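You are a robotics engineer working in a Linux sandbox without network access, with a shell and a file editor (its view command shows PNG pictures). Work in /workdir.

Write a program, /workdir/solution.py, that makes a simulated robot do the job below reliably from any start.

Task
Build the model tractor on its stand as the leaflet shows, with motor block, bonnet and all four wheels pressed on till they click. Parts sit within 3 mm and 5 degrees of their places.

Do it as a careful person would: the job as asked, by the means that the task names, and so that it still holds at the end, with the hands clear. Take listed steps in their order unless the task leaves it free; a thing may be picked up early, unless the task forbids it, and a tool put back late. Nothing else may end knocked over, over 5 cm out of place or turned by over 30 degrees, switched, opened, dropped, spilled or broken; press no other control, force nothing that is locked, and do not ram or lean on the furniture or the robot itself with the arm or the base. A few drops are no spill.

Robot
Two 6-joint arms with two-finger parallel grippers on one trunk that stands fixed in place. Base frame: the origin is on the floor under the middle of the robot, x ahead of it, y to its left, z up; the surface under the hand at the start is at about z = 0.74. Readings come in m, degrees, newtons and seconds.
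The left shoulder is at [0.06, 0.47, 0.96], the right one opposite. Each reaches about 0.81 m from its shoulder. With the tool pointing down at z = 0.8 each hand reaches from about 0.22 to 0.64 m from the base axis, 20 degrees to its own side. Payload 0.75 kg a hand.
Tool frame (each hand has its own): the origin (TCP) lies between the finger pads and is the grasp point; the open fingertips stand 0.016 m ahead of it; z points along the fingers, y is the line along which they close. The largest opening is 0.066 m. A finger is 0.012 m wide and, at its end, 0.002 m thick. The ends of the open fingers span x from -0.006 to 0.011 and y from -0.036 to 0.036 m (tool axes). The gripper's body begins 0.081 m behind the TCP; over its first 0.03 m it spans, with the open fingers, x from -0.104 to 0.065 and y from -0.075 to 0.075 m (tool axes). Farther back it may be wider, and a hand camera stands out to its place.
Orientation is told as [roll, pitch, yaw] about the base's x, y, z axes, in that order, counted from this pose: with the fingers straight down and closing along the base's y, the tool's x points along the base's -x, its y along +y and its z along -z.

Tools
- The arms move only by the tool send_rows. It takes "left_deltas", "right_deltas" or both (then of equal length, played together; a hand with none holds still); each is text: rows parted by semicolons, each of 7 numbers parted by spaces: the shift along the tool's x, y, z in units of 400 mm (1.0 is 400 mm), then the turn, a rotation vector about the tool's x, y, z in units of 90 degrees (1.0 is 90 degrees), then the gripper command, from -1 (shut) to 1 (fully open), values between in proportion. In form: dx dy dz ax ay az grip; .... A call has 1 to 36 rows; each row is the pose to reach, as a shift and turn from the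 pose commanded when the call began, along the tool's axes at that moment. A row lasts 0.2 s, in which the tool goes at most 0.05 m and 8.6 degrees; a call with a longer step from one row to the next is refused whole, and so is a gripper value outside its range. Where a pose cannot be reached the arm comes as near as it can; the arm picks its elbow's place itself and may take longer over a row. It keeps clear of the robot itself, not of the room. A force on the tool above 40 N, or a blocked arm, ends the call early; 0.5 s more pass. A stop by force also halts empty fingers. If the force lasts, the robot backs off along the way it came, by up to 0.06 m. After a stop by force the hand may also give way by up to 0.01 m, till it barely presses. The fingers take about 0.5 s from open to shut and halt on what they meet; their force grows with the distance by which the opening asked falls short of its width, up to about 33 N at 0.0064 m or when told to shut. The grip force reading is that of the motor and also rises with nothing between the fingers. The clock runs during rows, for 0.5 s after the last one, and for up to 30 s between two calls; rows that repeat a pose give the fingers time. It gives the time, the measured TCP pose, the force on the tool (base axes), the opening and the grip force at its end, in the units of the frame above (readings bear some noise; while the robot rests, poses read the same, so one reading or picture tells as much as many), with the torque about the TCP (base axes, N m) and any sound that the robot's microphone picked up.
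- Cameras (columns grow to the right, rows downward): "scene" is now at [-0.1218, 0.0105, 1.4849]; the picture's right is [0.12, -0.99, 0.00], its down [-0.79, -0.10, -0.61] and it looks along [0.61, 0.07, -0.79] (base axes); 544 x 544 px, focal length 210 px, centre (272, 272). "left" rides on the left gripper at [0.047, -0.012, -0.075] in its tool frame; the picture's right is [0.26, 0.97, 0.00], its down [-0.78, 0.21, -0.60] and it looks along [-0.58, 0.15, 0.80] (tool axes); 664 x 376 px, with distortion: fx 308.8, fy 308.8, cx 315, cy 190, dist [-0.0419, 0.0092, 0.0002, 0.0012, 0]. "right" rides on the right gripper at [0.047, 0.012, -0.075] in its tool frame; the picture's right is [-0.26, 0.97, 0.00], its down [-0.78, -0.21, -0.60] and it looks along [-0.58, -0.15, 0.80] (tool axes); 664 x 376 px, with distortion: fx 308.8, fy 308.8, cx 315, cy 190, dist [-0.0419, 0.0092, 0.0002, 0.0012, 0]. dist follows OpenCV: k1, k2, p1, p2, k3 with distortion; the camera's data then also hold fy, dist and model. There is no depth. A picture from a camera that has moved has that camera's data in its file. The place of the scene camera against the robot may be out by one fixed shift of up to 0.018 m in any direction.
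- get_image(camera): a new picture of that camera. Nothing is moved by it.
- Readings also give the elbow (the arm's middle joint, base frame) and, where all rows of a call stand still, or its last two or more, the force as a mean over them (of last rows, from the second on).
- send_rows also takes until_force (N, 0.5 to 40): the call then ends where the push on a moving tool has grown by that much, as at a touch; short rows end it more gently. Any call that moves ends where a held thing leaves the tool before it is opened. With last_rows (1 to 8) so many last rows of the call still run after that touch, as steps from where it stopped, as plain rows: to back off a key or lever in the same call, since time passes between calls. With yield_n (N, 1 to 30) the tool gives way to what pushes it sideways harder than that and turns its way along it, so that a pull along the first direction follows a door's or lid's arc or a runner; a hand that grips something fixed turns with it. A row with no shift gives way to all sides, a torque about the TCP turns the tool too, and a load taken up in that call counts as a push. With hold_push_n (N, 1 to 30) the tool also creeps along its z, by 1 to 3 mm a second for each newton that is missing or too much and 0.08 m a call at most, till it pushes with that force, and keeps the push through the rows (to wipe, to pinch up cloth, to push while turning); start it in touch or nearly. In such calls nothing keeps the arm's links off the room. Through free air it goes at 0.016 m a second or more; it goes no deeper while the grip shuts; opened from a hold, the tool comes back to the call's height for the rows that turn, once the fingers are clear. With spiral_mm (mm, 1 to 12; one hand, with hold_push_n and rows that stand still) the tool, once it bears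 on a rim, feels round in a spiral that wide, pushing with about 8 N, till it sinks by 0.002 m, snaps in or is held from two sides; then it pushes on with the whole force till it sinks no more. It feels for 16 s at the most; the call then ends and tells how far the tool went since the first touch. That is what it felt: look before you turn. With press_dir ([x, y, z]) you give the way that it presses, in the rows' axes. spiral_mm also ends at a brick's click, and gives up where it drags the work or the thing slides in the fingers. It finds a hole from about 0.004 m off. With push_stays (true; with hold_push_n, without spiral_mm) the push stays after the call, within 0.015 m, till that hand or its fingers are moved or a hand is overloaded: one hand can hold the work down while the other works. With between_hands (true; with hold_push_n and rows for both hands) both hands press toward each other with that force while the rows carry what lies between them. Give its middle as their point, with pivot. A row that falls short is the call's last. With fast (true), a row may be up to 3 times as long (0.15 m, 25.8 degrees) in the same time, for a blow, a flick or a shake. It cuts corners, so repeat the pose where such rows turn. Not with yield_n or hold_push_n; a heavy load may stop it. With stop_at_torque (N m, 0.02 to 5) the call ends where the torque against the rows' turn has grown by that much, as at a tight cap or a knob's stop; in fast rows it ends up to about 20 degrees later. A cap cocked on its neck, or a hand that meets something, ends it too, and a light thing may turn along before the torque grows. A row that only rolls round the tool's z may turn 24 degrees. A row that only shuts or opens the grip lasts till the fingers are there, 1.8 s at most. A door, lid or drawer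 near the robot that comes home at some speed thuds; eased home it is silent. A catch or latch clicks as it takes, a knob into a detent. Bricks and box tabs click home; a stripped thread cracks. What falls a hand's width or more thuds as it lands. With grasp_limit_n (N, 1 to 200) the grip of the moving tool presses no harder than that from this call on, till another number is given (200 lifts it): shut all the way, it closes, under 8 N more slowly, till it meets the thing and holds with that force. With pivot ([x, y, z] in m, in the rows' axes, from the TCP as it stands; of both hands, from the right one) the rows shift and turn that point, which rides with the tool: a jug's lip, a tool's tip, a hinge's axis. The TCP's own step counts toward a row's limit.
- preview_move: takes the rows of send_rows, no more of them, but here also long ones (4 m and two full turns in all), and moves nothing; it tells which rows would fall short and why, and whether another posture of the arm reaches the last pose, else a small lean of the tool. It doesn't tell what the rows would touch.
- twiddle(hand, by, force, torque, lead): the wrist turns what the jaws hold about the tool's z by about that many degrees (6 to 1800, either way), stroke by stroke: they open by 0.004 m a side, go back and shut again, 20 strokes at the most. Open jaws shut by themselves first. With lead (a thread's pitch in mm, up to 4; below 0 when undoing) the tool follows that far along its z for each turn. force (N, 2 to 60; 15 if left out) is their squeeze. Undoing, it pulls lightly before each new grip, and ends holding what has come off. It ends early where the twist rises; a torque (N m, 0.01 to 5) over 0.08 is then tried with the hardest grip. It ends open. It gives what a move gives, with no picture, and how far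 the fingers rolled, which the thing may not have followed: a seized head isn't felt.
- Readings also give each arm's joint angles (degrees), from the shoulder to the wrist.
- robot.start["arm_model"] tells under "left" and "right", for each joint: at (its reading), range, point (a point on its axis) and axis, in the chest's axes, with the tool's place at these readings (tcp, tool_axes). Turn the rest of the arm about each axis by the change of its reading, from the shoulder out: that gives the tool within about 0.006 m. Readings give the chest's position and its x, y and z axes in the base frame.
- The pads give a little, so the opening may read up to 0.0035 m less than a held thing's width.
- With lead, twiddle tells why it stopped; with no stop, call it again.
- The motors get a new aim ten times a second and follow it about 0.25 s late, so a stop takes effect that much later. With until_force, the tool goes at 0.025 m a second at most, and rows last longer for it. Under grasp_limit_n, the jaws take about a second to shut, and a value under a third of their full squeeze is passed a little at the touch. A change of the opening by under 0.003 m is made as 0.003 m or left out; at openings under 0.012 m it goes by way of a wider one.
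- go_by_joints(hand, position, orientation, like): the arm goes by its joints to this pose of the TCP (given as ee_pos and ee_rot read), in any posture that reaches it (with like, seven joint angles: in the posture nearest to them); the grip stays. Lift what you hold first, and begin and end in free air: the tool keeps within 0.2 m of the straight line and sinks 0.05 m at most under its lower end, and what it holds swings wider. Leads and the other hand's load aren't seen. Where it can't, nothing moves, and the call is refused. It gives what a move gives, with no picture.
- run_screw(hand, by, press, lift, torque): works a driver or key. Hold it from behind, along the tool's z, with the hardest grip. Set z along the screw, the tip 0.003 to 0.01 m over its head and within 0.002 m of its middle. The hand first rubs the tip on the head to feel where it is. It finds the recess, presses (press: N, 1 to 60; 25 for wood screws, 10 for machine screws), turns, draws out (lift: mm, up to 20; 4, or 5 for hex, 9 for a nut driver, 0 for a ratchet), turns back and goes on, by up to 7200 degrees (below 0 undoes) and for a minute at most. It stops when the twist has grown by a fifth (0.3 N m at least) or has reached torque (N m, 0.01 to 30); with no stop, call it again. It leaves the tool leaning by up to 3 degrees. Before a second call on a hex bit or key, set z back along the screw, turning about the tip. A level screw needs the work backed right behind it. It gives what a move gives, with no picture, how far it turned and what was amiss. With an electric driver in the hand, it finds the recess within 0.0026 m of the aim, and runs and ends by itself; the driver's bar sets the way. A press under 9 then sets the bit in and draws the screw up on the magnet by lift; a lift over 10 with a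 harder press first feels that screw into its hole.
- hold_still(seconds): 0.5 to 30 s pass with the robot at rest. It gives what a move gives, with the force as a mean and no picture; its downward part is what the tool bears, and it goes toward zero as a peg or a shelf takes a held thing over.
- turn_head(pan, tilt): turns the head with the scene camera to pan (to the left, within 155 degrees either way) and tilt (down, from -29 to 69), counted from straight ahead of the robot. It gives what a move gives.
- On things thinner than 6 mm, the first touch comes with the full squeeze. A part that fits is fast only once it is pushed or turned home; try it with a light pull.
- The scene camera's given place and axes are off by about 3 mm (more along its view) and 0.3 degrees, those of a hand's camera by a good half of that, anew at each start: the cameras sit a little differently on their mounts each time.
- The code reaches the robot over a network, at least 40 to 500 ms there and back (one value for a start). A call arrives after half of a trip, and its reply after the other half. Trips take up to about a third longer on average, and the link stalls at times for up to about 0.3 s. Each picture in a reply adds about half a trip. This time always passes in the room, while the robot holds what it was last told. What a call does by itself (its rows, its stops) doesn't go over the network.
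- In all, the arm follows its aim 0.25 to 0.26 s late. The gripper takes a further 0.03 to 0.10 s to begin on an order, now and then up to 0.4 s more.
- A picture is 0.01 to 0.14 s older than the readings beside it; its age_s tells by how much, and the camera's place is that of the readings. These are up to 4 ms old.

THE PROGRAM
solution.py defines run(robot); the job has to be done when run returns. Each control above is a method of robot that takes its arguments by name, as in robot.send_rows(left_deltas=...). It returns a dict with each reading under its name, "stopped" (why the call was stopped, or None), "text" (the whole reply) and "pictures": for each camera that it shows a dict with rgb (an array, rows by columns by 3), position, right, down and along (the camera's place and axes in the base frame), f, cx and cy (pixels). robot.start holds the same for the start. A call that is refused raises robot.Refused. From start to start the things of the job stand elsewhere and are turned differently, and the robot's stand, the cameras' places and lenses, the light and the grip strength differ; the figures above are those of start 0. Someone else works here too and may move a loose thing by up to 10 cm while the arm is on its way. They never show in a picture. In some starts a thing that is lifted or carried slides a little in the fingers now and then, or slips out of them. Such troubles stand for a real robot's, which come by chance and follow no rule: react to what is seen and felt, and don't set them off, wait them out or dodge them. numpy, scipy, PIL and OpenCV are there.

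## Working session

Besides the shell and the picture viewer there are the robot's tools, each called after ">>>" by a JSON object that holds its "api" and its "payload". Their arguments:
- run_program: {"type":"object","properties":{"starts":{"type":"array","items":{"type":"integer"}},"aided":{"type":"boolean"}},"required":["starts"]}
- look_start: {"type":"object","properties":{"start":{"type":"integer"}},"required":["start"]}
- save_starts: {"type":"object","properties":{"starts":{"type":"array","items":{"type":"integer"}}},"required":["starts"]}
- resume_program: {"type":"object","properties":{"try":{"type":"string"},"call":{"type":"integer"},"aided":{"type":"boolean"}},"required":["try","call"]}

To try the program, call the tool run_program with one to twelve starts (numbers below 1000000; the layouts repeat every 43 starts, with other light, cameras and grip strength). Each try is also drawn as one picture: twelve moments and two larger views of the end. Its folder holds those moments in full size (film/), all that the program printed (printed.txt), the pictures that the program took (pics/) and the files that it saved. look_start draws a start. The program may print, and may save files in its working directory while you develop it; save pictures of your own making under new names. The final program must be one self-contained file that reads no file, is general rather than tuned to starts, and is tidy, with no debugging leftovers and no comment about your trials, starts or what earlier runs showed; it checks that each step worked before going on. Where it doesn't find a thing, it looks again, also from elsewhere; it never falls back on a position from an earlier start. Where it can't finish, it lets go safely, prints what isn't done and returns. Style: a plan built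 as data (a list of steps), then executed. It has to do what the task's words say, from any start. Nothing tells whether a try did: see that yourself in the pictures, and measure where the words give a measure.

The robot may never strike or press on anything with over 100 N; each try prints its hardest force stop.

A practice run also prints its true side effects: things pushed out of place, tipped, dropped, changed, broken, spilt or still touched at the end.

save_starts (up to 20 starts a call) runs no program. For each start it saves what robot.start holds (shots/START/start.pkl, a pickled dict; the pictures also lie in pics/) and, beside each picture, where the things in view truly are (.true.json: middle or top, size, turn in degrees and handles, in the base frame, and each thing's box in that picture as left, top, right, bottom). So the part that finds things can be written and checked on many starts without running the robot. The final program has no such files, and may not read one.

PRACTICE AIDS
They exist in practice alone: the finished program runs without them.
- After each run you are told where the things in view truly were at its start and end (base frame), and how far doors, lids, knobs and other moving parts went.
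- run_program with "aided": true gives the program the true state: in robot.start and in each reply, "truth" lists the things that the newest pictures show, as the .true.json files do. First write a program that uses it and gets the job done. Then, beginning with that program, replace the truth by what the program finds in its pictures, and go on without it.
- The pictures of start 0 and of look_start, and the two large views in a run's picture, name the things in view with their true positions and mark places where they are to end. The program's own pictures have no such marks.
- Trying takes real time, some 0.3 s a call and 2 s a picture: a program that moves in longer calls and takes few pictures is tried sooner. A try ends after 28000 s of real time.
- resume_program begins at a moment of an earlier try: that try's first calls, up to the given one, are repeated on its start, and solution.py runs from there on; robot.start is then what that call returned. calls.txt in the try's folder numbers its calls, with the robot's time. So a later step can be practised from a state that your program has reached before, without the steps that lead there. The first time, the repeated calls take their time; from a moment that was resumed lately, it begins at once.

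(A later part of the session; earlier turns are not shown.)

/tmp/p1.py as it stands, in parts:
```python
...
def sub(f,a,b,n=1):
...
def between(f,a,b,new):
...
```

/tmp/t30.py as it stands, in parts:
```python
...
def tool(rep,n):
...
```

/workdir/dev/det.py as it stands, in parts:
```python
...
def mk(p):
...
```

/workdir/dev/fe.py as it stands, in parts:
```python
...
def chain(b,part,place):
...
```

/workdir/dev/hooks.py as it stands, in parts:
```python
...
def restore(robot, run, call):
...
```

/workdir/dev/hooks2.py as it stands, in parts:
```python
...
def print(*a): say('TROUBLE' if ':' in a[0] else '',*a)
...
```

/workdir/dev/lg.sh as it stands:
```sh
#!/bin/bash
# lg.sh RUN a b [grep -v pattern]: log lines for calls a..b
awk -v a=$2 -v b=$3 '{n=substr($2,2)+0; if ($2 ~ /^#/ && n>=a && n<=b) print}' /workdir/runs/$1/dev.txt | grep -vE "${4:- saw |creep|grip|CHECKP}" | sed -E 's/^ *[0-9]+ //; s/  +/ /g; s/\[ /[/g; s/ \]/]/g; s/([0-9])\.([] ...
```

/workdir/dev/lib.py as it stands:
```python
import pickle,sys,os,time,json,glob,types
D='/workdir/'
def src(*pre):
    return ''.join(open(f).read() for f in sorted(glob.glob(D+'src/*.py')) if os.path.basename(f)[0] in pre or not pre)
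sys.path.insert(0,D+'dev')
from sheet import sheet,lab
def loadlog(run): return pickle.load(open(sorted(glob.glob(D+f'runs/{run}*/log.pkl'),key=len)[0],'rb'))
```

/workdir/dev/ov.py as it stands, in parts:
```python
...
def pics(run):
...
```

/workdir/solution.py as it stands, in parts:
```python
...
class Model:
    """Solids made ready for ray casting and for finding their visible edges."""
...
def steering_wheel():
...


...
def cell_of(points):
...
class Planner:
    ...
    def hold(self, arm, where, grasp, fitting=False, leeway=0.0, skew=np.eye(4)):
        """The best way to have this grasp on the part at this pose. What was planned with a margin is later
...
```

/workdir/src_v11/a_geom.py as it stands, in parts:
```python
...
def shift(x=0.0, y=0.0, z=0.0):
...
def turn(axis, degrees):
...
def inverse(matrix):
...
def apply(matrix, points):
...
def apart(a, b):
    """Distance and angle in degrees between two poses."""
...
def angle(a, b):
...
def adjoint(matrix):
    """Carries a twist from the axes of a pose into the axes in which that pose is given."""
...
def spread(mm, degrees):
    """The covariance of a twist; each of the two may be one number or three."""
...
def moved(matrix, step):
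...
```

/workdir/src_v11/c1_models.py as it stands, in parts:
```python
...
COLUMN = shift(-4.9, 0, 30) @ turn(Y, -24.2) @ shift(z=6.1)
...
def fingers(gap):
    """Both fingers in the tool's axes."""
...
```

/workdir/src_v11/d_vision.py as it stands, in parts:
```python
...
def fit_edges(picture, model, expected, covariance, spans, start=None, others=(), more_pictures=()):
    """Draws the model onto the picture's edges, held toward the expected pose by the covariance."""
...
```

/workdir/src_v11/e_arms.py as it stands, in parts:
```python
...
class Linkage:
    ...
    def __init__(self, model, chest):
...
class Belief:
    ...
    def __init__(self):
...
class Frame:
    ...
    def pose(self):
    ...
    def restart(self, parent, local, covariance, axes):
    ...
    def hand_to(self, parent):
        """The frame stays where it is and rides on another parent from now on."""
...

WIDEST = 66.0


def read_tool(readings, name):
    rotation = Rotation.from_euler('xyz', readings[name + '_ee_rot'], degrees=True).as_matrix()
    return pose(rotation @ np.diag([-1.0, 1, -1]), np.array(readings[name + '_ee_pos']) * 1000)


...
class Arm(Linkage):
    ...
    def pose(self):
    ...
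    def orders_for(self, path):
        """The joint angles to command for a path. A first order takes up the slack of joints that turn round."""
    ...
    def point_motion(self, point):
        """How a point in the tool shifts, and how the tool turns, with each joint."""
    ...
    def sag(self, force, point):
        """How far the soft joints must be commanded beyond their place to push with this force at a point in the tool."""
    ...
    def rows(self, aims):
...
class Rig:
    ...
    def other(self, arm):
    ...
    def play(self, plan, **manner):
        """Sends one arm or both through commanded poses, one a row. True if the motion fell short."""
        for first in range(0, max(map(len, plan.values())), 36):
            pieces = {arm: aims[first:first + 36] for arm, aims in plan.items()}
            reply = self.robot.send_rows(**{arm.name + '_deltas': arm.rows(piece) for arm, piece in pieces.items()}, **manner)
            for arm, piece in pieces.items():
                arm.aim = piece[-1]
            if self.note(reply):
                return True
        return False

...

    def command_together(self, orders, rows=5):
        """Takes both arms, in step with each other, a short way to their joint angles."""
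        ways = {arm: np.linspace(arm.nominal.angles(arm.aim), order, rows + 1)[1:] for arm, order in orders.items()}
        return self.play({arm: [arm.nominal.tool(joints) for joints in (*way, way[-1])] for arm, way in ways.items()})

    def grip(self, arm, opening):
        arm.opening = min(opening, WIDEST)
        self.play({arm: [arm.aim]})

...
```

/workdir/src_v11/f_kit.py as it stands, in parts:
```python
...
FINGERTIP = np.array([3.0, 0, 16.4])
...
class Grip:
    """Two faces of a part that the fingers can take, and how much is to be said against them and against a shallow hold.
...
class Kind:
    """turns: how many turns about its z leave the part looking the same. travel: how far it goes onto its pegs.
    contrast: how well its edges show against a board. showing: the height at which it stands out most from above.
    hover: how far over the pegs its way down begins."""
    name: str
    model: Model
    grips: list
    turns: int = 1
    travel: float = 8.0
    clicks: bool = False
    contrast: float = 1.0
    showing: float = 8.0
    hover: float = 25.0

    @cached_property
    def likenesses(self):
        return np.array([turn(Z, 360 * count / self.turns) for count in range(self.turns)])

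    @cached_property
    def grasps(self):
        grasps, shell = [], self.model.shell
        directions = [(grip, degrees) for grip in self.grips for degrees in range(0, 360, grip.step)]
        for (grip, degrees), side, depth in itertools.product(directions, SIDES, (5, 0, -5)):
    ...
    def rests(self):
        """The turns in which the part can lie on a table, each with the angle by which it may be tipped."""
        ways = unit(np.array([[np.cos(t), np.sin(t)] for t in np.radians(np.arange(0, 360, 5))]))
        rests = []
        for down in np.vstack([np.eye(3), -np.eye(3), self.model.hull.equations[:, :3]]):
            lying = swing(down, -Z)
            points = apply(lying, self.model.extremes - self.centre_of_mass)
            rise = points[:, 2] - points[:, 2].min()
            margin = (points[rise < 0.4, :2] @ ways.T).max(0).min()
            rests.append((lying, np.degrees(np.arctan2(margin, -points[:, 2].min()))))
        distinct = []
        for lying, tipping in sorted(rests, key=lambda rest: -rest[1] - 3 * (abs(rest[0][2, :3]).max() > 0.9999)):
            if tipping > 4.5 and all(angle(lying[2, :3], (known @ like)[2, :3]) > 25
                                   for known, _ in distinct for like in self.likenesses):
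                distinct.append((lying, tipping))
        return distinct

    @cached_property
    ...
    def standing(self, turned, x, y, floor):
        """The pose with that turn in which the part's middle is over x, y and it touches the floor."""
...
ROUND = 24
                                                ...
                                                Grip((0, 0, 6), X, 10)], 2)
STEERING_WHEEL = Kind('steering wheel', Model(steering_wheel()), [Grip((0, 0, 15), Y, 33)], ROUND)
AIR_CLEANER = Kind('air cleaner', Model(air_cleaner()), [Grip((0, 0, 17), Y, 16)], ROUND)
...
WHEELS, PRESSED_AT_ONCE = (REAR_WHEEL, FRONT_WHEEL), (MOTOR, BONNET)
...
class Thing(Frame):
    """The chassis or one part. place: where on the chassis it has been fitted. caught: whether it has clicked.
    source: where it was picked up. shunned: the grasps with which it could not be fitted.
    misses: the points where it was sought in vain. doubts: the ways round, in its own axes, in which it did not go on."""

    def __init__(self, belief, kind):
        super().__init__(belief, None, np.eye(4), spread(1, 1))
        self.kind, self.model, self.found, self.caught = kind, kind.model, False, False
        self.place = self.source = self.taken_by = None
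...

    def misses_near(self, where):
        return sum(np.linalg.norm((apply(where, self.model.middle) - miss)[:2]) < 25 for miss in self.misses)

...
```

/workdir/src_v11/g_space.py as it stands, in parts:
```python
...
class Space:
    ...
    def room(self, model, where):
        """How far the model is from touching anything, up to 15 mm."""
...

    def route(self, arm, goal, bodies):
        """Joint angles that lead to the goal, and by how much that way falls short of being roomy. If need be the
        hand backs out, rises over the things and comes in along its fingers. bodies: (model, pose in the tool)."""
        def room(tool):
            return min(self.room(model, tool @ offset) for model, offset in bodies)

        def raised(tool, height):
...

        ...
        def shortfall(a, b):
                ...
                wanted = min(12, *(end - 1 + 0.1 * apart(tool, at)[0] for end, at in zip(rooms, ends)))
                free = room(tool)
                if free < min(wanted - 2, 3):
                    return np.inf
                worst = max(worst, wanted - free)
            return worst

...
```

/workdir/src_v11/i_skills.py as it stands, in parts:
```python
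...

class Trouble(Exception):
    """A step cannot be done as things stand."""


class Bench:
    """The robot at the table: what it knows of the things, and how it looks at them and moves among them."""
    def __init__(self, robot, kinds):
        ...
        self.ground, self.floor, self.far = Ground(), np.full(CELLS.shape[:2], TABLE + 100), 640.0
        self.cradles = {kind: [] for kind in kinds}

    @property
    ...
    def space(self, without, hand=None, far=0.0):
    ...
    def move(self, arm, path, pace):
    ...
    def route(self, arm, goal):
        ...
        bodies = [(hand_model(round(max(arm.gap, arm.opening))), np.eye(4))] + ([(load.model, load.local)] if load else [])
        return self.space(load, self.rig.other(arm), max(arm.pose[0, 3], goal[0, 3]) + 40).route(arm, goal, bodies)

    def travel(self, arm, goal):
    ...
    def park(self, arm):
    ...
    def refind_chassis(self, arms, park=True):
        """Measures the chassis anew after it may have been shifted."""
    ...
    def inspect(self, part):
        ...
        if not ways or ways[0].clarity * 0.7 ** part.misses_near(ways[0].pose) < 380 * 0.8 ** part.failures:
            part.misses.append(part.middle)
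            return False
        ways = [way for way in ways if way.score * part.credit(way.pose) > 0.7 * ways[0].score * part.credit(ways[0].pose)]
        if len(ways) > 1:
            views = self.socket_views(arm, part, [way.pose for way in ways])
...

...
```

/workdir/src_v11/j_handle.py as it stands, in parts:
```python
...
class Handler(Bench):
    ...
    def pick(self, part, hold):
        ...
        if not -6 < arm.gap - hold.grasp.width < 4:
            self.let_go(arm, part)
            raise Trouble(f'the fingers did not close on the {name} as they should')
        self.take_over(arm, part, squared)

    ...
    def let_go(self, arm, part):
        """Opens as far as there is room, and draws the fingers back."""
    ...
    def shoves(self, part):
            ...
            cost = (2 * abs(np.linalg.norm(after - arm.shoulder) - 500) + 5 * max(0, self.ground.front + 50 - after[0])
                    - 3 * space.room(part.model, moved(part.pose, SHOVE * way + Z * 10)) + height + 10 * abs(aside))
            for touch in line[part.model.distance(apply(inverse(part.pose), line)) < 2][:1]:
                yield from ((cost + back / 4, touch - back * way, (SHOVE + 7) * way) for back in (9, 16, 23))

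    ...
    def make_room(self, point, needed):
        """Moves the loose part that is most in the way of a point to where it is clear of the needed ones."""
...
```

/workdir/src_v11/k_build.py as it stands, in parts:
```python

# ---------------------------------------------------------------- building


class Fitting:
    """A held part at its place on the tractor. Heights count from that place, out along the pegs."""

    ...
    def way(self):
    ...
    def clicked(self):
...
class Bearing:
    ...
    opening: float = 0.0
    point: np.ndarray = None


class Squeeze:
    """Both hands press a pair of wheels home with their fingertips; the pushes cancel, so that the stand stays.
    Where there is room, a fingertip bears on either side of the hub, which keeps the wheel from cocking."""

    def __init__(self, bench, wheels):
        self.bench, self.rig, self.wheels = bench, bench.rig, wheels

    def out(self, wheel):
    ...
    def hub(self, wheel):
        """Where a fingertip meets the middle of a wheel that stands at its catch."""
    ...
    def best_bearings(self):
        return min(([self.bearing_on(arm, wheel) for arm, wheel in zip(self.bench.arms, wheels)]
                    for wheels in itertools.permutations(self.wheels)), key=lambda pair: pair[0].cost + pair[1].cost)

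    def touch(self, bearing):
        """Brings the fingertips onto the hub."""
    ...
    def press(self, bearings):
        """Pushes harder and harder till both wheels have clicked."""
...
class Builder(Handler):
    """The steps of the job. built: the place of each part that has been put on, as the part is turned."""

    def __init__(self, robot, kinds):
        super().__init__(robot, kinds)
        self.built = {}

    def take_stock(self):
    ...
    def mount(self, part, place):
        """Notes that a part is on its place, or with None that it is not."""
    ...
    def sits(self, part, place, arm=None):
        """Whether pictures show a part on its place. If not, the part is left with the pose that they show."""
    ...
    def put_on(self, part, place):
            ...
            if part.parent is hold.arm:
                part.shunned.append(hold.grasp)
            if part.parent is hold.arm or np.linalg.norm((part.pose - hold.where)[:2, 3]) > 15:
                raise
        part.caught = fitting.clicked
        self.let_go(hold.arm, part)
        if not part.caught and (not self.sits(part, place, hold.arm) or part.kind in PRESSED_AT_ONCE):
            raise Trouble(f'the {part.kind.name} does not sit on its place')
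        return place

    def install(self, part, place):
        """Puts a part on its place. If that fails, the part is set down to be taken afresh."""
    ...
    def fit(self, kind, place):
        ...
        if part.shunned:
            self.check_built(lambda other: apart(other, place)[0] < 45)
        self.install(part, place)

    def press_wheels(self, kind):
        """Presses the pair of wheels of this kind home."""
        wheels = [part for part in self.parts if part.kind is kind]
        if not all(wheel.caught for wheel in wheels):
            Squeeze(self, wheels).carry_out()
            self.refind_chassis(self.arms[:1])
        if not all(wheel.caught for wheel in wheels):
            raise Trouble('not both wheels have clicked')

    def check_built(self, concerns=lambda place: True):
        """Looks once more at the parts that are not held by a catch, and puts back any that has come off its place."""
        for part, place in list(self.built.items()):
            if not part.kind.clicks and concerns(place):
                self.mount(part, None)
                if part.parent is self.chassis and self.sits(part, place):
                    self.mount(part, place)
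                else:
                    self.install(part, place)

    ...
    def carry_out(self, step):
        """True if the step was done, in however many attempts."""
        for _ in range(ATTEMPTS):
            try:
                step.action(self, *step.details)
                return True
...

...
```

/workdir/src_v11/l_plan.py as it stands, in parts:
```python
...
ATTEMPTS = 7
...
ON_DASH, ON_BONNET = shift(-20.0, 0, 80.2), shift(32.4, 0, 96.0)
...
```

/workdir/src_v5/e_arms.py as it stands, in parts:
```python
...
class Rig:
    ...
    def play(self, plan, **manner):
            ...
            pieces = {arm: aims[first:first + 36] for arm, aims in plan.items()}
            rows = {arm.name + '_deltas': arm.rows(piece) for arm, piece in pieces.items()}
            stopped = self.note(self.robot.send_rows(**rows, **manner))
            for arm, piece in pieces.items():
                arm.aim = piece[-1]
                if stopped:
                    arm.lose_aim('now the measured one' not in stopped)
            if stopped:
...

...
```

View /workdir/v/m.png

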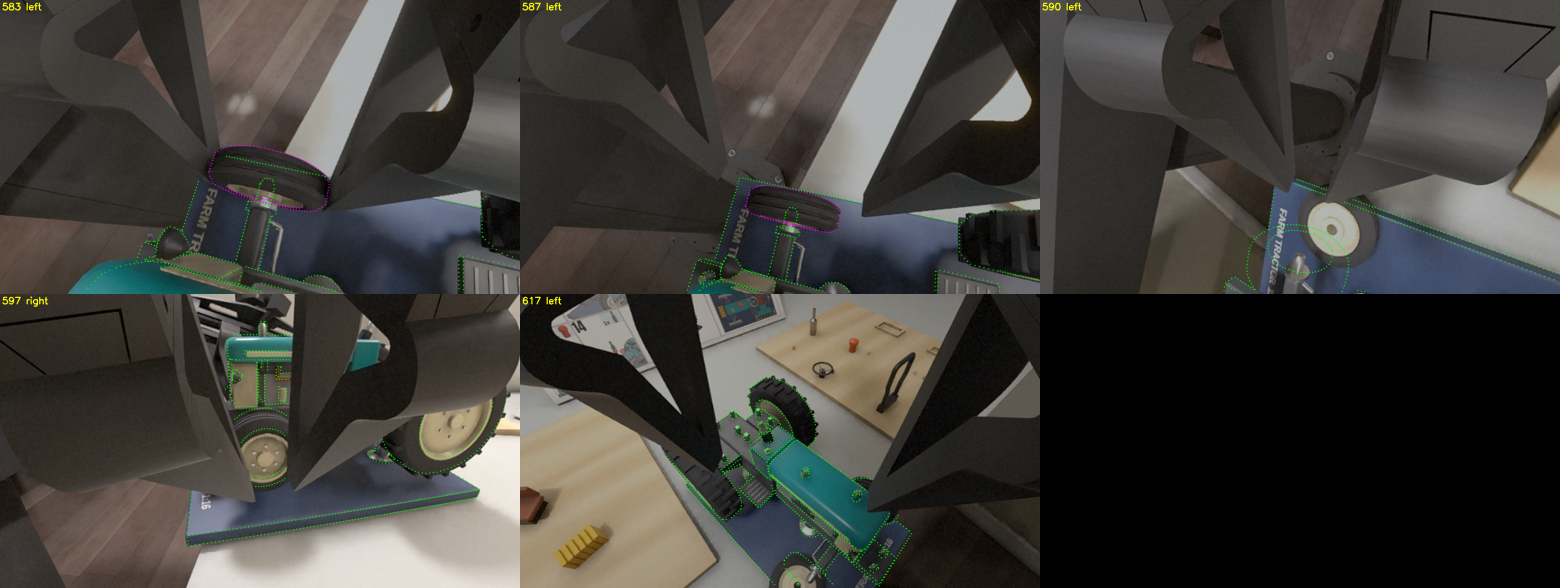

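```bash
cd /workdir && export OMP_NUM_THREADS=1; cp -r src src_v12 2>/dev/null; cat > /tmp/e1.py <<'E'
exec(open('/tmp/p1.py').read())
between('k_build.py','    def press(self, bearings):','class Builder(Handler):','''    def press(self, bearings, clicks):
        """Pushes harder and harder till so many more clicks are heard, or a fingertip gives way. An arm that stays far
        behind its command counts as blocked, so the hardest pushes are given as short pulses."""
        rests = {bearing.arm: bearing.arm.orders_for([bearing.arm.joints])[-1] for bearing in bearings}
        sags = {bearing.arm: bearing.arm.sag(-self.out(bearing.wheel), bearing.point) for bearing in bearings}
        lasting = LONGEST_LAG / max(np.linalg.norm(arm.point_motion(0 * X)[0] @ sag) for arm, sag in sags.items())
        touches, enough, level = [bearing.spot for bearing in bearings], self.rig.clicks + clicks, 0.0

        def push(levels):
            return self.rig.play({arm: [arm.nominal.tool(rests[arm] + step * sags[arm]) for step in levels] for arm in rests})

        for peak in np.minimum(range(6, 31, 3), 2.2 * lasting):
            steady = min(peak, lasting)
            stopped = push(np.interp(range(1, 10), (0, 3, 5, 6, 8), (level, steady, peak, peak, steady)))
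            level = 0.0 if stopped else steady
            slip = max(np.linalg.norm(bearing.spot - touch) for bearing, touch in zip(bearings, touches))
            if self.rig.clicks >= enough or slip > 11:
                break
        push([*np.linspace(level, -4, 6)[1:], -4])

    def carry_out(self, clicks):
        for arm in self.bench.arms:
            self.bench.park(arm)
        for bearing in self.best_bearings():
            if bearing.tool is None:
                self.bench.make_room(self.hub(bearing.wheel) + self.out(bearing.wheel) * 60, list(map(self.hub, self.wheels)))
        bearings = self.best_bearings()
        if any(bearing.tool is None for bearing in bearings):
            raise Trouble('the hands cannot reach both hubs')
        for bearing in bearings[::(-1) ** self.bench.squeezes[self.wheels[0].kind]]:
            self.touch(bearing)
        self.press(bearings, clicks)
        for bearing in bearings:
            self.bench.move(bearing.arm, [moved(bearing.arm.pose, self.out(bearing.wheel) * 20) @ shift(z=-12)], 8.0)


''')
E
cat /tmp/p1.py; cat dev/sv.py | head -60; head -20 src/a_geom.py; cat dev/build.py
```

```text
import re
def sub(f,a,b,n=1):
    s=open('src/'+f).read(); assert s.count(a)>=1,(f,a); assert n!=1 or s.count(a)==1,(f,a,s.count(a)); open('src/'+f,'w').write(s.replace(a,b))
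def between(f,a,b,new):
    s=open('src/'+f).read(); i=s.index(a); j=s.index(b,i) if b else len(s); open('src/'+f,'w').write(s[:i]+new+s[j:])
# survey dataset helpers
exec(open('/workdir/dev/wr.py').read())
def survey_set(run):
    L=pics(run); n=None
    for l in open(rundir(run)+'/dev.txt'):
        if '< survey' in l: n=int(l.split('#')[1].split()[0]); break
    ps=[p for p in L if p['call']<=n]; ov=ps[-14:]
    ch=[p for p in ps if any(f[0]=='chassis' for f in p['fits'])][-1]; chassis=ch['pose2']@[f for f in ch['fits'] if f[0]=='chassis'][-1][1]
    truth={}
    for p in ps:
        for t in p['truth'] or []:
            k=NAMES.get(t['name']); c=np.array(t['centre'])*1000
            if k and k is not CHASSIS and not any(np.linalg.norm(c-x['c'])<25 for x in truth.setdefault(k,[])): truth[k].append(dict(t,c=c))
    P=[]
    for p in ov:
        q=mk(p); q.block(CHASSIS.model.without_plate,chassis); q.block(hand_model(round(p['other'][1])),p['other'][0]); q.call=p['call']; P.append(q)
    g=Ground()
    for q in P: g.add(q)
    return P,truth,g,chassis
RUNS=sorted(os.path.basename(d) for d in glob.glob(D+'runs/01[567]_start*') if os.path.exists(d+'/log.pkl'))
def restore(run,call):
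    class U(pickle.Unpickler):
        def persistent_load(s,k): return None if k=='robot' else globals()[k]
        def find_class(s,m,n): return globals()[n] if n in globals() and not m.startswith(('numpy','scipy','builtins','copyreg','functools')) else super().find_class(m,n)
    return U(open(D+f'runs/{run}/ck_{call}.pkl','rb')).load()
def blocked_set(run,skip=('grille','exhaust')):
    P,truth,g,ch=survey_set(run)
    b=restore(run,min(int(f.split('ck_')[1][:-4]) for f in glob.glob(D+f'runs/{run}/ck_*')))
    for part in b.parts:
        if part.found and part.kind.name not in skip:
            for q in P: q.block(part.kind.model,part.pose)
    return P,truth,g,b
def mosaic(P,h=BOARD+8):
    acc=np.zeros((*CELLS.shape[:2],3),np.float32); n=np.zeros(CELLS.shape[:2],np.float32)
    for q in P:
        px,sh=from_above(q,h); acc+=q.sample(px)/q.white*170*sh[...,None]; n+=sh
    return (acc/(n[...,None]+1e-3)).clip(0,255).astype(np.uint8)
def cached(run):
    ds,truth,front,floor,boards=pickle.load(open(f'/tmp/sv_{run}.pkl','rb')); P=[]
    for d in ds:
        q=Picture.__new__(Picture); q.__dict__.update(d); q.rgb=q.rgb.astype(np.float32); q.blocked=q.blocked.astype(np.float32); P.append(q)
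    return P,{KINDS[k]:v for k,v in truth.items()},front,floor
def true_pose(kind,t): return kind.standing(turn(Z,t['yaw']-90),*t['c'][:2],t['c'][2]-kind.model.middle[2])
"""Builds the model tractor on its stand. Lengths are in mm, poses are 4 x 4 matrices."""
import copy
import itertools
from contextlib import contextmanager, nullcontext, suppress
from dataclasses import dataclass, replace
from functools import cached_property, lru_cache

import cv2
import numpy as np
from scipy.sparse import csr_matrix
from scipy.sparse.csgraph import dijkstra
from scipy.spatial import ConvexHull
from scipy.spatial.transform import Rotation

# ---------------------------------------------------------------- geometry

X, Y, Z = np.eye(3)


def pose(rotation=np.eye(3), place=(0, 0, 0)):
import sys; sys.path.insert(0,'/workdir/dev')
from lib import *
s=src()
if len(sys.argv)>1:
    s+=open(D+'dev/hooks.py').read()+'\n'+''.join(open(D+'dev/'+f).read()+'\n' for f in sys.argv[1:])
open(D+'solution.py','w').write(s); compile(s,'solution.py','exec'); print('built',s.count('\n'),'lines')
```

```bash
cd /workdir && export OMP_NUM_THREADS=1; cat > /tmp/e1.py <<'E'
exec(open('/tmp/p1.py').read())
between('k_build.py','    def press(self, bearings):','class Builder(Handler):','''    def press(self, bearings, clicks):
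        """Pushes harder and harder till so many clicks are heard or the fingertips give way; gives the number heard.
        An arm that stays far behind its command counts as blocked, so the hardest pushes are short pulses."""
        rests = {bearing.arm: bearing.arm.orders_for([bearing.arm.joints])[-1] for bearing in bearings}
        sags = {bearing.arm: bearing.arm.sag(-self.out(bearing.wheel), bearing.point) for bearing in bearings}
        lasting = LONGEST_LAG / max(np.linalg.norm(arm.point_motion(0 * X)[0] @ sag) for arm, sag in sags.items())
        touches, before, level = [bearing.spot for bearing in bearings], self.rig.clicks, 0.0

        def push(levels):
            return self.rig.play({arm: [arm.nominal.tool(rests[arm] + row * sags[arm]) for row in levels] for arm in rests})

        for peak in np.minimum(range(6, 31, 3), 2.2 * lasting):
            steady = min(peak, lasting)
            stopped = push(np.interp(range(1, 10), (0, 3, 5, 6, 8), (level, steady, peak, peak, steady)))
            level = 0.0 if stopped else steady
            slip = max(np.linalg.norm(bearing.spot - touch) for bearing, touch in zip(bearings, touches))
            if self.rig.clicks - before >= clicks or slip > 12:
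                break
        push([*np.linspace(level, -4, 6)[1:], -4])
        return self.rig.clicks - before

    def carry_out(self, clicks):
        for bearing in self.best_bearings():
            if bearing.tool is None:
                self.bench.make_room(self.hub(bearing.wheel) + self.out(bearing.wheel) * 60, list(map(self.hub, self.wheels)))
        bearings = self.best_bearings()
        if any(bearing.tool is None for bearing in bearings):
            raise Trouble('the hands cannot reach both hubs')
        for arm in self.arms:
            self.bench.park(arm)
        for bearing in bearings:
            self.touch(bearing)
        heard = self.press(bearings, clicks)
        for bearing in bearings:
            self.bench.move(bearing.arm, [moved(bearing.arm.pose, self.out(bearing.wheel) * 20) @ shift(z=-12)], 8.0)
        return heard


''')
sub('k_build.py','''# ---------------------------------------------------------------- building

''','''# ---------------------------------------------------------------- building

LONGEST_LAG = 73.0

''')
sub('k_build.py','''    point: np.ndarray = None

''','''    point: np.ndarray = None

    @property
    def spot(self):
        return apply(self.arm.pose, self.point)

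''')
sub('k_build.py','''    def __init__(self, bench, wheels):
        self.bench, self.rig, self.wheels = bench, bench.rig, wheels''','''    def __init__(self, bench, arms, wheels):
        self.bench, self.rig, self.arms, self.wheels = bench, bench.rig, arms, wheels''')
sub('k_build.py','zip(self.bench.arms, wheels)','zip(self.arms, wheels)')
sub('k_build.py','''    """The steps of the job. built: the place of each part that has been put on, as the part is turned."""
''','''    """The steps of the job. built: the place of each part that has been put on, as the part is turned.
    caught, squeezes: how many parts of each kind have clicked, and how often they have been pressed as a pair."""
''')
sub('k_build.py','        self.built = {}\n','        self.built, self.caught, self.squeezes = {}, Counter(), Counter()\n')
sub('k_build.py','''        part.caught = fitting.clicked
        self.let_go(hold.arm, part)
        if not part.caught and (not self.sits(part, place, hold.arm) or part.kind in PRESSED_AT_ONCE):
''','''        self.let_go(hold.arm, part)
        if fitting.clicked:
            self.caught[part.kind] += 1
            part.hand_to(self.chassis)
        elif not self.sits(part, place, hold.arm) or part.kind in PRESSED_AT_ONCE:
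''')
sub('k_build.py','self.check_built(lambda other: apart(other, place)[0] < 45)','self.check_built(lambda other: not other.kind.clicks and apart(self.built[other], place)[0] < 45)')
between('k_build.py','    def press_wheels(self, kind):','                self.mount(part, None)','''    def press_wheels(self, kind):
        """Presses the pair of wheels of this kind home. After a vain try it makes sure that both are still on,
        and the other hand goes first."""
        if self.squeezes[kind]:
            self.check_built(lambda part: part.kind is kind)
        if self.caught[kind] < 2:
            squeeze = Squeeze(self, self.arms[::(-1) ** self.squeezes[kind]], [part for part in self.parts if part.kind is kind])
            self.squeezes[kind] += 1
            self.caught[kind] += squeeze.carry_out(2 - self.caught[kind])
            self.refind_chassis(self.arms[:1])
        if self.caught[kind] < 2:
            raise Trouble('not both wheels have clicked')

    def check_built(self, concerns=lambda part: not part.kind.clicks):
        """Looks once more at parts that may have come off their places, and puts back any that has."""
        for part, place in list(self.built.items()):
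            if concerns(part):
''')
between('e_arms.py','    def command_together(self','    def grip(self','')
sub('a_geom.py','from contextlib','from collections import Counter\nfrom contextlib')
sub('f_kit.py','''place: where on the chassis it has been fitted. caught: whether it has clicked.
''','''place: where on the chassis it has been fitted. doubtful: whether it showed only faintly.
''')
sub('f_kit.py','self.found, self.caught = kind, kind.model, False, False','self.found, self.doubtful = kind, kind.model, False, True')
sub('f_kit.py','''    def misses_near(self, where):''','''    def note_miss(self):
        """Notes that the thing could not be taken here, which counts against a doubtful sighting."""
        if self.doubtful:
            self.misses.append(self.middle)

    def misses_near(self, where):''')
sub('j_handle.py','''        part.misses.append(part.middle)
        part.restart''','''        part.note_miss()
        part.restart''')
sub('j_handle.py','''            part.misses.append(part.middle)
            raise''','''            part.note_miss()
            raise''')
sub('j_handle.py','''            self.let_go(arm, part)
            raise Trouble(f'the fingers did not close''','''            part.shunned.append(hold.grasp)
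            self.let_go(arm, part)
            raise Trouble(f'the fingers did not close''')
sub('i_skills.py','''            part.misses.append(part.middle)
            return False
''','''            part.misses.append(part.middle)
            return False
        part.doubtful = ways[0].clarity < 600
''')
sub('j_handle.py','''+ height + 10 * abs(aside))''','''+ height + 10 * abs(aside)
                    + 200 * (self.floor[cell_of(after)] > foot[2] + 5))''')
sub('f_kit.py',"Model(steering_wheel()), [Grip((0, 0, 15), Y, 33)], ROUND)","Model(steering_wheel()), [Grip((0, 0, 15), Y, 33), Grip((0, 0, 5), Y, 10, 20, False)],\n                      ROUND)")
E
python3 /tmp/e1.py && python3 dev/build.py && grep -n "caught\|command_together" solution.py; dev/lg.sh 025_start1037 0 2000 | grep -B12 -A10 "slipped" | cut -c1-200 | head -60; sed -n 1,40p dev/wr.py
```

```text
built 2867 lines
2611:    caught, squeezes: how many parts of each kind have clicked, and how often they have been pressed as a pair."""
2615:        self.built, self.caught, self.squeezes = {}, Counter(), Counter()
2739:            self.caught[part.kind] += 1
2771:        if self.caught[kind] < 2:
2774:            self.caught[kind] += squeeze.carry_out(2 - self.caught[kind])
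2776:        if self.caught[kind] < 2:
#434 ways 7452/0.68 4890/0.67
#434 < inspect True front wheel@[362 -356 773] tilt90 yaw-179 TRUE[-5 690 -0] tilt90 yaw-88
#434 < pick Hold(5 right w48 tcp[361 -360 790] z[0.05 -0 -1] x[-0 1 -0] inpart z[1 -0 0] y[-0 1 -0] p[-16 0 10])
#440 < pick front wheel@[363 -356 773] tilt90 yaw-179
#442 FITTING front wheel right z [-0 0 -1] x [-0 1 0]
#444 f.watch True [1.5 2.9 36.8] r[-0.1 0.2 0.1] F [1 1 2] 
#445 brace [58 -52 8] [-0 -0.5 -0.87]
#450 f.watch True [2.6 5.3 38] r[0.2 0.2 -0.1] F [-1 -1 2] 
#455 f.push 5 [-0.9 1.1 9.9] r[0.2 0.2 -0.1] F [0 -8 5] 
#455 f.land True [-0.9 1.1 9.9] r[0.2 0.2 -0.1] F [0 -8 5] 
#456 f.push 5 2.0 [-1.1 2.2 9.6] r[0.2 0.4 -0.1] F [-3 -10 1] 
#457 >> the right tool went since the first touch: [-0.0179, 0.0205, 0.0154] | stopped in row 10 (right hand): the held thing left the tool; the commanded pose is now the measured one
#458 TROUBLE fit the left front wheel: the front wheel slipped out of the fingers
#466 < refind_chassis
#470 < inspect False front wheel@[291 -41 773] tilt89 yaw178 TRUE[66 375 0] tilt90 yaw-88
#478 < sightings front wheel [295 -61 757] 6442/0.69
#482 ways 6119/0.67 3504/0.62
#482 < inspect True front wheel@[295 -61 758] tilt0 yaw3 TRUE[62 395 15] tilt90 yaw-88
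#482 < pick Hold(111 right w48 tcp[295 -69 766] z[-0.03 0.49 -0.87] x[-0.1 0.9 0.5] inpart z[0.5 -0 -0.9] y[0 -1 -0] p[-8 0 15])
#482 < pick Hold(111 right w48 tcp[295 -69 766] z[-0.03 0.49 -0.87] x[-0.1 0.9 0.5] inpart z[0.5 -0 -0.9] y[0 -1 -0] p[-8 0 15])
#488 < pick front wheel@[297 -59 757] tilt0 yaw3
#490 < stop Hold(95 right w48 tcp[364 -364 782] z[-0.11 0.81 -0.57] x[-0.2 -0.6 -0.8] inpart z[-0 0.6 -0.8] y[1 0 -0] p[0 -9 14])
#490 route right [364 -364 807] legs None short inf cpu 0.4
# helpers: inspections of a run, with their pictures
import sys,re; ARGS=sys.argv[1:]; sys.argv=['x']
exec(open('/workdir/dev/ov.py').read().split("if __name__")[0])
exec('NAMES='+open('/workdir/dev/hooks2.py').read().split('\n')[0].split('=',1)[1])
def inspections(run):
    L=pics(run); out=[]; first=None
    for l in open(rundir(run)+'/dev.txt'):
        m=re.match(r' *(\d+) #(\d+) +(.*)',l)
        if not m: continue
        n,t=int(m.group(2)),m.group(3)
        if t.startswith('ways'): first=n
        if t.startswith('< inspect True'):
            kind=KINDS[t[15:].split('@')[0]]; ps=[p for p in L if p['call']<=first][-2:]; more=[p for p in L if first<p['call']<=n]
            last=(more or ps)[-1]; fit=[f for f in last['fits'] if f[0]==kind.name]
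            if not fit: continue
            where=last['pose2']@fit[0][1]; mid=apply(where,kind.model.middle)
            tr=[t for p in ps+more for t in p['truth'] or [] if NAMES.get(t['name']) is kind]
            if not tr: continue
            tr=min(tr,key=lambda t:np.linalg.norm(np.array(t['centre'])*1000-mid))
            out.append(dict(run=run,call=n,kind=kind,ps=ps,more=more,where=where,truth=tr))
    return out
```

```bash
cd /workdir && export OMP_NUM_THREADS=1; dev/lg.sh 025_start1037 488 640 | cut -c1-190 | grep -v "ways\|f\.\|refind" | head -70; grep -n "def mk\|def pics" -A12 dev/ov.py | head -50
```

```text
#488 < pick front wheel@[297 -59 757] tilt0 yaw3
#490 < stop Hold(95 right w48 tcp[364 -364 782] z[-0.11 0.81 -0.57] x[-0.2 -0.6 -0.8] inpart z[-0 0.6 -0.8] y[1 0 -0] p[0 -9 14])
#490 route right [364 -364 807] legs None short inf cpu 0.4
#490 < stop Hold(95 right w48 tcp[364 -364 782] z[-0.11 0.81 -0.57] x[-0.2 -0.6 -0.8] inpart z[-0 0.6 -0.8] y[1 0 -0] p[0 -9 14])
#490 route right [364 -364 807] legs None short inf cpu 0.4
#490 TROUBLE fit the left front wheel: there is no free way for the hand
#497 < put front wheel@[294 -59 759] tilt1 yaw4
#505 < inspect True front wheel@[295 -60 757] tilt0 yaw4 TRUE[62 394 16] tilt90 yaw-88
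#505 < pick Hold(159 right w48 tcp[295 -61 774] z[-0.08 0.24 -0.97] x[0.3 -0.9 -0.3] inpart z[0.3 -0 -1] y[-0 1 0] p[-1 0 23])
#505 < pick Hold(159 right w48 tcp[295 -61 774] z[-0.08 0.24 -0.97] x[0.3 -0.9 -0.3] inpart z[0.3 -0 -1] y[-0 1 0] p[-1 0 23])
#511 < pick front wheel@[295 -59 757] tilt1 yaw4
#513 < stop Hold(143 right w48 tcp[394 -303 773] z[-0.08 0.53 -0.85] x[0.2 -0.8 -0.5] inpart z[-0.1 0.5 -0.8] y[-1 -0.2 -0] p[0 -3 24])
#513 route right [394 -303 798] legs None short inf cpu 0.5
#513 < stop Hold(143 right w48 tcp[394 -303 773] z[-0.08 0.53 -0.85] x[0.2 -0.8 -0.5] inpart z[-0.1 0.5 -0.8] y[-1 -0.2 -0] p[0 -3 24])
#513 route right [394 -303 798] legs None short inf cpu 0.5
#513 TROUBLE fit the left front wheel: there is no free way for the hand
#520 < put front wheel@[295 -58 758] tilt0 yaw4
#528 < inspect True front wheel@[296 -60 757] tilt0 yaw-16 TRUE[61 394 16] tilt90 yaw-88
#528 < pick Hold(99 right w48 tcp[298 -65 768] z[-0.18 0.68 -0.71] x[0.2 -0.7 -0.7] inpart z[-0.7 0 -0.7] y[-0 -1 0] p[6 -0 17])
#528 < pick Hold(99 right w48 tcp[298 -65 768] z[-0.18 0.68 -0.71] x[0.2 -0.7 -0.7] inpart z[-0.7 0 -0.7] y[-0 -1 0] p[6 -0 17])
#528 route right [303 -87 791] legs None short inf cpu 10.2
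#528 TROUBLE fit the left front wheel: there is no free way for the hand
#534 < inspect True front wheel@[296 -59 757] tilt0 yaw-16 TRUE[61 393 16] tilt90 yaw-88
#534 < pick Hold(104 right w48 tcp[298 -65 768] z[-0.17 0.69 -0.71] x[0.2 -0.7 -0.7] inpart z[-0.7 0 -0.7] y[0 -1 0] p[6 -0 17])
#534 < pick Hold(104 right w48 tcp[298 -65 768] z[-0.17 0.69 -0.71] x[0.2 -0.7 -0.7] inpart z[-0.7 0 -0.7] y[0 -1 0] p[6 -0 17])
#540 < pick front wheel@[299 -58 758] tilt0 yaw-16
#542 FITTING front wheel right z [-0.01 0.64 -0.77] x [-0 0.8 0.6]
#542 route right [308 -95 795] legs None short inf cpu 0.5
#542 < stop Hold(86 right w48 tcp[362 -367 781] z[0.02 0.63 -0.78] x[-0 0.8 0.6] inpart z[-0.4 0.7 -0.6] y[-0.9 -0.5 -0] p[3 -6 17])
#542 route right [362 -367 806] legs None short inf cpu 0.4
#542 TROUBLE fit the left front wheel: there is no free way for the hand
#549 < put front wheel@[297 -57 759] tilt1 yaw-16
#555 < sits True grille@[302 -7 821] tilt0 yaw178 TRUE[-1 -1 0] tilt0 yaw177
#559 < inspect True front wheel@[298 -58 758] tilt0 yaw-15 TRUE[59 392 15] tilt90 yaw-88
#559 < pick Hold(98 right w48 tcp[300 -64 768] z[-0.18 0.68 -0.71] x[0.2 -0.7 -0.7] inpart z[-0.7 0 -0.7] y[0 -1 0] p[6 -0 17])
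#559 < pick Hold(98 right w48 tcp[300 -64 768] z[-0.18 0.68 -0.71] x[0.2 -0.7 -0.7] inpart z[-0.7 0 -0.7] y[0 -1 0] p[6 -0 17])
#559 route right [305 -86 791] legs None short inf cpu 10.4
#559 TROUBLE fit the left front wheel: there is no free way for the hand
#563 < sits True grille@[302 -7 821] tilt0 yaw179 TRUE[-1 -1 0] tilt0 yaw177
#567 < inspect True front wheel@[298 -58 758] tilt0 yaw-3 TRUE[59 392 15] tilt90 yaw-88
#567 < pick Hold(104 right w48 tcp[299 -64 768] z[-0.15 0.69 -0.71] x[0.1 -0.7 -0.7] inpart z[0.7 -0 -0.7] y[-0 1 0] p[-6 0 17])
#567 < pick Hold(104 right w48 tcp[299 -64 768] z[-0.15 0.69 -0.71] x[0.1 -0.7 -0.7] inpart z[0.7 -0 -0.7] y[-0 1 0] p[-6 0 17])
#574 < pick front wheel@[301 -57 758] tilt0 yaw-3
#576 FITTING front wheel right z [-0 0.71 -0.7] x [-0 0.7 0.7]
#576 route right [309 -95 795] legs 4 short 1.91 cpu 0.8
#579 brace [58 -52 8] [-0 -0.5 -0.87]
#591 >> the right tool went since the first touch: [-0.0042, 0.0033, 0.0024]
#592 feel_round went [-3.5 3.2 1.7] press [-0.53 0.77 0.36] dt 18
#599 NOT SEEN left chassis
#601 brace [58 -52 8] [-0 -0.5 -0.87]
#613 >> the right tool went since the first touch: [-0.0008, 0.0046, 0.0072]
#614 feel_round went [-0.4 0.8 -0.5] press [-0.54 0.77 0.35] dt 18
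#624 < sits True front wheel@[309 -58 788] tilt90 yaw-177 TRUE[-3 -2 0] tilt90 yaw102
#624 ===== 10 fit the right front wheel
#630 < inspect True front wheel@[355 335 773] tilt90 yaw1 TRUE[2 -1 0] tilt90 yaw-88
#630 < pick Hold(5 left w48 tcp[354 338 789] z[0.09 0.01 -1] x[0 -1 -0] inpart z[1 0 0] y[0 1 0] p[-16 -0 10])
#636 < pick front wheel@[355 335 773] tilt90 yaw1
#638 FITTING front wheel left z [-0 -0 -1] x [0 -1 0]
7:def pics(run):
8-    L=loadlog(run)['pics']; fs=sorted((f for f in glob.glob(rundir(run)+'/pics/*.png') if not os.path.basename(f).startswith('000') and 'scene' not in f),key=lambda f:int(os.path.basename(f).split('_')[0]))
9-    for p,f in zip(L,fs[-len(L):]): p['file']=f
10-    return L
11:def mk(p):
12-    f=p['file']
13-    P=Picture(dict(p['pic'],rgb=cv2.imread(f)[...,::-1].copy())); P.pose=p.get('pose2',p['pose']); P.white=p['white']; P.block(finger_model(round(p['gap'],1)),P.pose@inverse(p['mount'])); P.truth=p["truth"]; P.restore_clipped(); return P
14-def model_of(name,fitted):
15-    m=KINDS[name].model
16-    return Model(m.solids+[s.at(pl) for n,pl in fitted for s in KINDS[n].model.solids]) if fitted else m
17-def overlay(P,items,k=2):
18-    im=cv2.resize((255*(P.rgb[...,::-1].clip(0,255)/255)**.7).astype(np.uint8),None,fx=k,fy=k,interpolation=cv2.INTER_CUBIC)
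19-    for model,inc,col in items:
20-        e=visible_edges(P,model,inc,spacing=3.5)
21-        for q in P.project(apply(inc,e.points)): cv2.circle(im,tuple(np.rint(((q+.5)*k-.5)*8).astype(int).tolist()),8,col,-1,cv2.LINE_AA,3)
22-    return im
23-if __name__=='__main__':
```

```bash
cd /workdir && export OMP_NUM_THREADS=1; cat > /tmp/t32.py <<'E'
import sys; sys.argv=['x']; __name__='x'; exec(open('/workdir/dev/fe.py').read())
run='025_start1051'
L=pics(run)
K=STEERING_WHEEL
for p in L:
    if p['call'] in (632,634,642,658,673,678) and p['cam']=='right':
        q=mk(p); t=[x for x in p['tried'] if x[0]==K.name][0]; before=t[1]
        cam=p['pose']; pads=inverse(cam)@p['tool']@shift(*FINGERTIP-5*Z)
        out=[]
        for d in (0,14,-14,28,-28,45,-45,62,-62,80,-80):
            s=pads@turn(Y,d)@inverse(pads)@before
            f=fit_edges(q,K.model,s,adjoint(shift(*K.model.middle))@spread(4,8)@adjoint(shift(*K.model.middle)).T,(8,5,3,2,2))
            out.append('%d:%.2f/%d/t%.0f'%(d,f.support,f.edges,angle((cam@f.in_camera)[:3,2],Z)))
        tr=[x for x in p['truth'] if 'steering' in x['name']]
        print(p['call'],'true tilt',tr and tr[0]['tilt'],'| was %.0f'%angle((cam@t[2])[:3,2],Z),*out)
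import glob
ck=sorted(int(f.split('ck_')[1][:-4]) for f in glob.glob(D+f'runs/{run}/ck_*'))
b=restore(run,619)
part=[p for p in b.parts if p.kind is K][0]
print([(round(angle(r[:3,2],Z)),round(t)) for r,t in K.rests],len(K.grasps))
for xy in ((271,-400),(400,-380),(497,-380),(450,100)):
    w=K.standing(turn(X,180),*xy,740); part.restart(None,w,spread(1,1),w); t=time.time()
    print(xy,chain(b,part,ON_DASH@COLUMN),'%.1f'%(time.time()-t))
E
python3 /tmp/t32.py
```

```text
632 true tilt 63 | was 8 0:0.19/246/t1 14:0.20/220/t17 -14:0.17/244/t10 28:0.19/198/t33 -28:0.14/235/t20 45:0.19/212/t48 -45:0.13/250/t38 62:0.21/223/t64 -62:0.12/245/t65 80:0.23/253/t77 -80:0.11/248/t80
634 true tilt 84 | was 32 0:0.30/233/t31 14:0.31/230/t35 -14:0.15/248/t17 28:0.19/214/t50 -28:0.12/244/t8 45:0.22/210/t71 -45:0.11/267/t17 62:0.20/216/t79 -62:0.11/259/t44 80:0.20/247/t96 -80:0.11/266/t53
642 true tilt 77 | was 25 0:0.32/225/t28 14:0.22/224/t36 -14:0.22/233/t20 28:0.18/186/t53 -28:0.12/233/t8 45:0.20/210/t63 -45:0.12/267/t19 62:0.11/241/t87 -62:0.10/261/t35 80:0.18/249/t100 -80:0.10/258/t54
658 true tilt 78 | was 24 0:0.11/246/t23 14:0.10/204/t40 -14:0.10/270/t13 28:0.23/192/t49 -28:0.13/275/t3 45:0.11/227/t63 -45:0.10/284/t29 62:0.14/210/t85 -62:0.12/282/t36 80:0.10/223/t94 -80:0.10/289/t51
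673 true tilt 78 | was 24 0:0.11/246/t28 14:0.14/225/t40 -14:0.12/254/t16 28:0.22/203/t50 -28:0.11/288/t3 45:0.10/206/t62 -45:0.11/294/t23 62:0.14/211/t79 -62:0.12/283/t34 80:0.15/215/t90 -80:0.12/294/t44
678 true tilt 106 | was 54 0:0.12/248/t58 14:0.09/200/t69 -14:0.10/264/t43 28:0.14/186/t83 -28:0.13/274/t36 45:0.15/207/t87 -45:0.09/295/t18 62:0.11/211/t105 -62:0.10/282/t26 80:0.25/211/t113 -80:0.10/310/t33
[(180, 65), (0, 27), (54, 13)] 166
(271, -400) ['NONE'] 3.3
(400, -380) ['NONE'] 2.0
(497, -380) ['NONE'] 2.1
(450, 100) ['NONE'] 2.3
```

```bash
cd /workdir && export OMP_NUM_THREADS=1; cat > /tmp/e2.py <<'E'
exec(open('/tmp/p1.py').read())
sub('f_kit.py','''    hover: how far over the pegs its way down begins."""''','''    hover: how far over the pegs its way down begins. topples: tilts from which, if let go, it falls the right way up."""''')
sub('f_kit.py','''    hover: float = 25.0
''','''    hover: float = 25.0
    topples: tuple = ()
''')
sub('f_kit.py','''                distinct.append((lying, tipping))
        return distinct
''','''                distinct.append((lying, tipping))
        return distinct + [(turn(X, tilt), 9.0) for tilt in self.topples]
''')
sub('f_kit.py',"\n                      ROUND)","\n                      ROUND, topples=(88,))")
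sub('i_skills.py','''class Trouble(Exception):
    """A step cannot be done as things stand."""


''','')
sub('e_arms.py','''WIDEST = 66.0

''','''WIDEST = 66.0


class Trouble(Exception):
    """A step cannot be done as things stand."""

''')
sub('e_arms.py','''            reply = self.robot.send_rows(**{arm.name + '_deltas': arm.rows(piece) for arm, piece in pieces.items()}, **manner)
''','''            rows = {arm.name + '_deltas': arm.rows(piece) for arm, piece in pieces.items()}
            try:
                reply = self.robot.send_rows(**rows, **manner)
            except self.robot.Refused as refusal:
                raise Trouble(f'a move was refused ({refusal})') from refusal
''')
sub('g_space.py','def route(self, arm, goal, bodies):','def route(self, arm, goal, bodies, graze):')
sub('g_space.py','''comes in along its fingers. bodies: (model, pose in the tool)."""''','''comes in along its fingers. bodies: (model, pose in the tool).
        graze: by how many mm the least room may be undercut if there is no other way."""''')
sub('g_space.py','''                free = room(tool)
                if free < min(wanted - 2, 3):
                    return np.inf
                worst = max(worst, wanted - free)
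''','''                free, least = room(tool), min(wanted - 2, 3)
                if free < least - graze:
                    return np.inf
                worst = max(worst, wanted - free + 20 * (free < least))
''')
sub('i_skills.py','''        return self.space(load, self.rig.other(arm), max(arm.pose[0, 3], goal[0, 3]) + 40).route(arm, goal, bodies)
''','''        space = self.space(load, self.rig.other(arm), max(arm.pose[0, 3], goal[0, 3]) + 40)
        return space.route(arm, goal, bodies, self.graze)
''')
sub('i_skills.py','''        self.cradles = {kind: [] for kind in kinds}
''','''        self.cradles, self.graze = {kind: [] for kind in kinds}, 0.0
''')
sub('k_build.py','''        for _ in range(ATTEMPTS):
            try:
''','''        for attempt in range(ATTEMPTS):
            self.graze = min(1.5 * attempt, 4.0)
            try:
''')
E
python3 /tmp/e2.py && python3 dev/build.py && sed -i '/^for p in L:/,/^import glob/{/^import glob/!d}' /tmp/t32.py && python3 /tmp/t32.py; for r in runs/01[5-9]_* runs/02*; do grep -H "slipped out" $r/dev.txt 2>/dev/null | sed -E 's/runs\/(.*)\/dev.txt: *[0-9]+ (#[0-9]+).*: the (.*) slipped.*/\1 \2 \3/' | tr '\n' ';' ; done; echo; ls -d runs/01[5-9]_* runs/02* | wc -l
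```

```text
built 2875 lines
[(180, 65), (0, 27), (54, 13), (88, 9)] 166
(271, -400) ['159r25', '25r0'] 12.9
(400, -380) ['159r25', '25r0'] 7.1
(497, -380) ['237r25', '158r25', '25r0'] 7.3
(450, 100) ['232l20', '158l25', '25l0'] 9.5
015_start26 #234 bonnet;015_start26 #325 bonnet;015_start28 #243 bonnet;015_start28 #519 front wheel;015_start38 #111 motor block;015_start38 #155 grille;016_start19 #110 motor block;016_start7 #289 bonnet;017_start44 #544 mudguard;017_start44 #561 mudguard;017_start44 #900 mudguard;017_start49 #449 front wheel;017_start61 #212 dash;017_start82 #88 motor block;017_start82 #129 motor block;019_start108 #243 bonnet;019_start108 #263 bonnet;019_start108 #303 bonnet;019_start123 #582 mudguard;019_start98 #220 bonnet;019_start98 #251 bonnet;019_start98 #271 bonnet;019_start98 #291 bonnet;019_start98 #313 bonnet;023_start303 #502 ballast;023_start328 #150 grille;023_start328 #259 dash;023_start333 #164 grille;023_start333 #581 mudguard;024_start337 #327 bonnet;025_start1037 #458 front wheel;025_start1060 #832 ballast;025_start1070 #138 grille;025_start1070 #238 dash;
74
```

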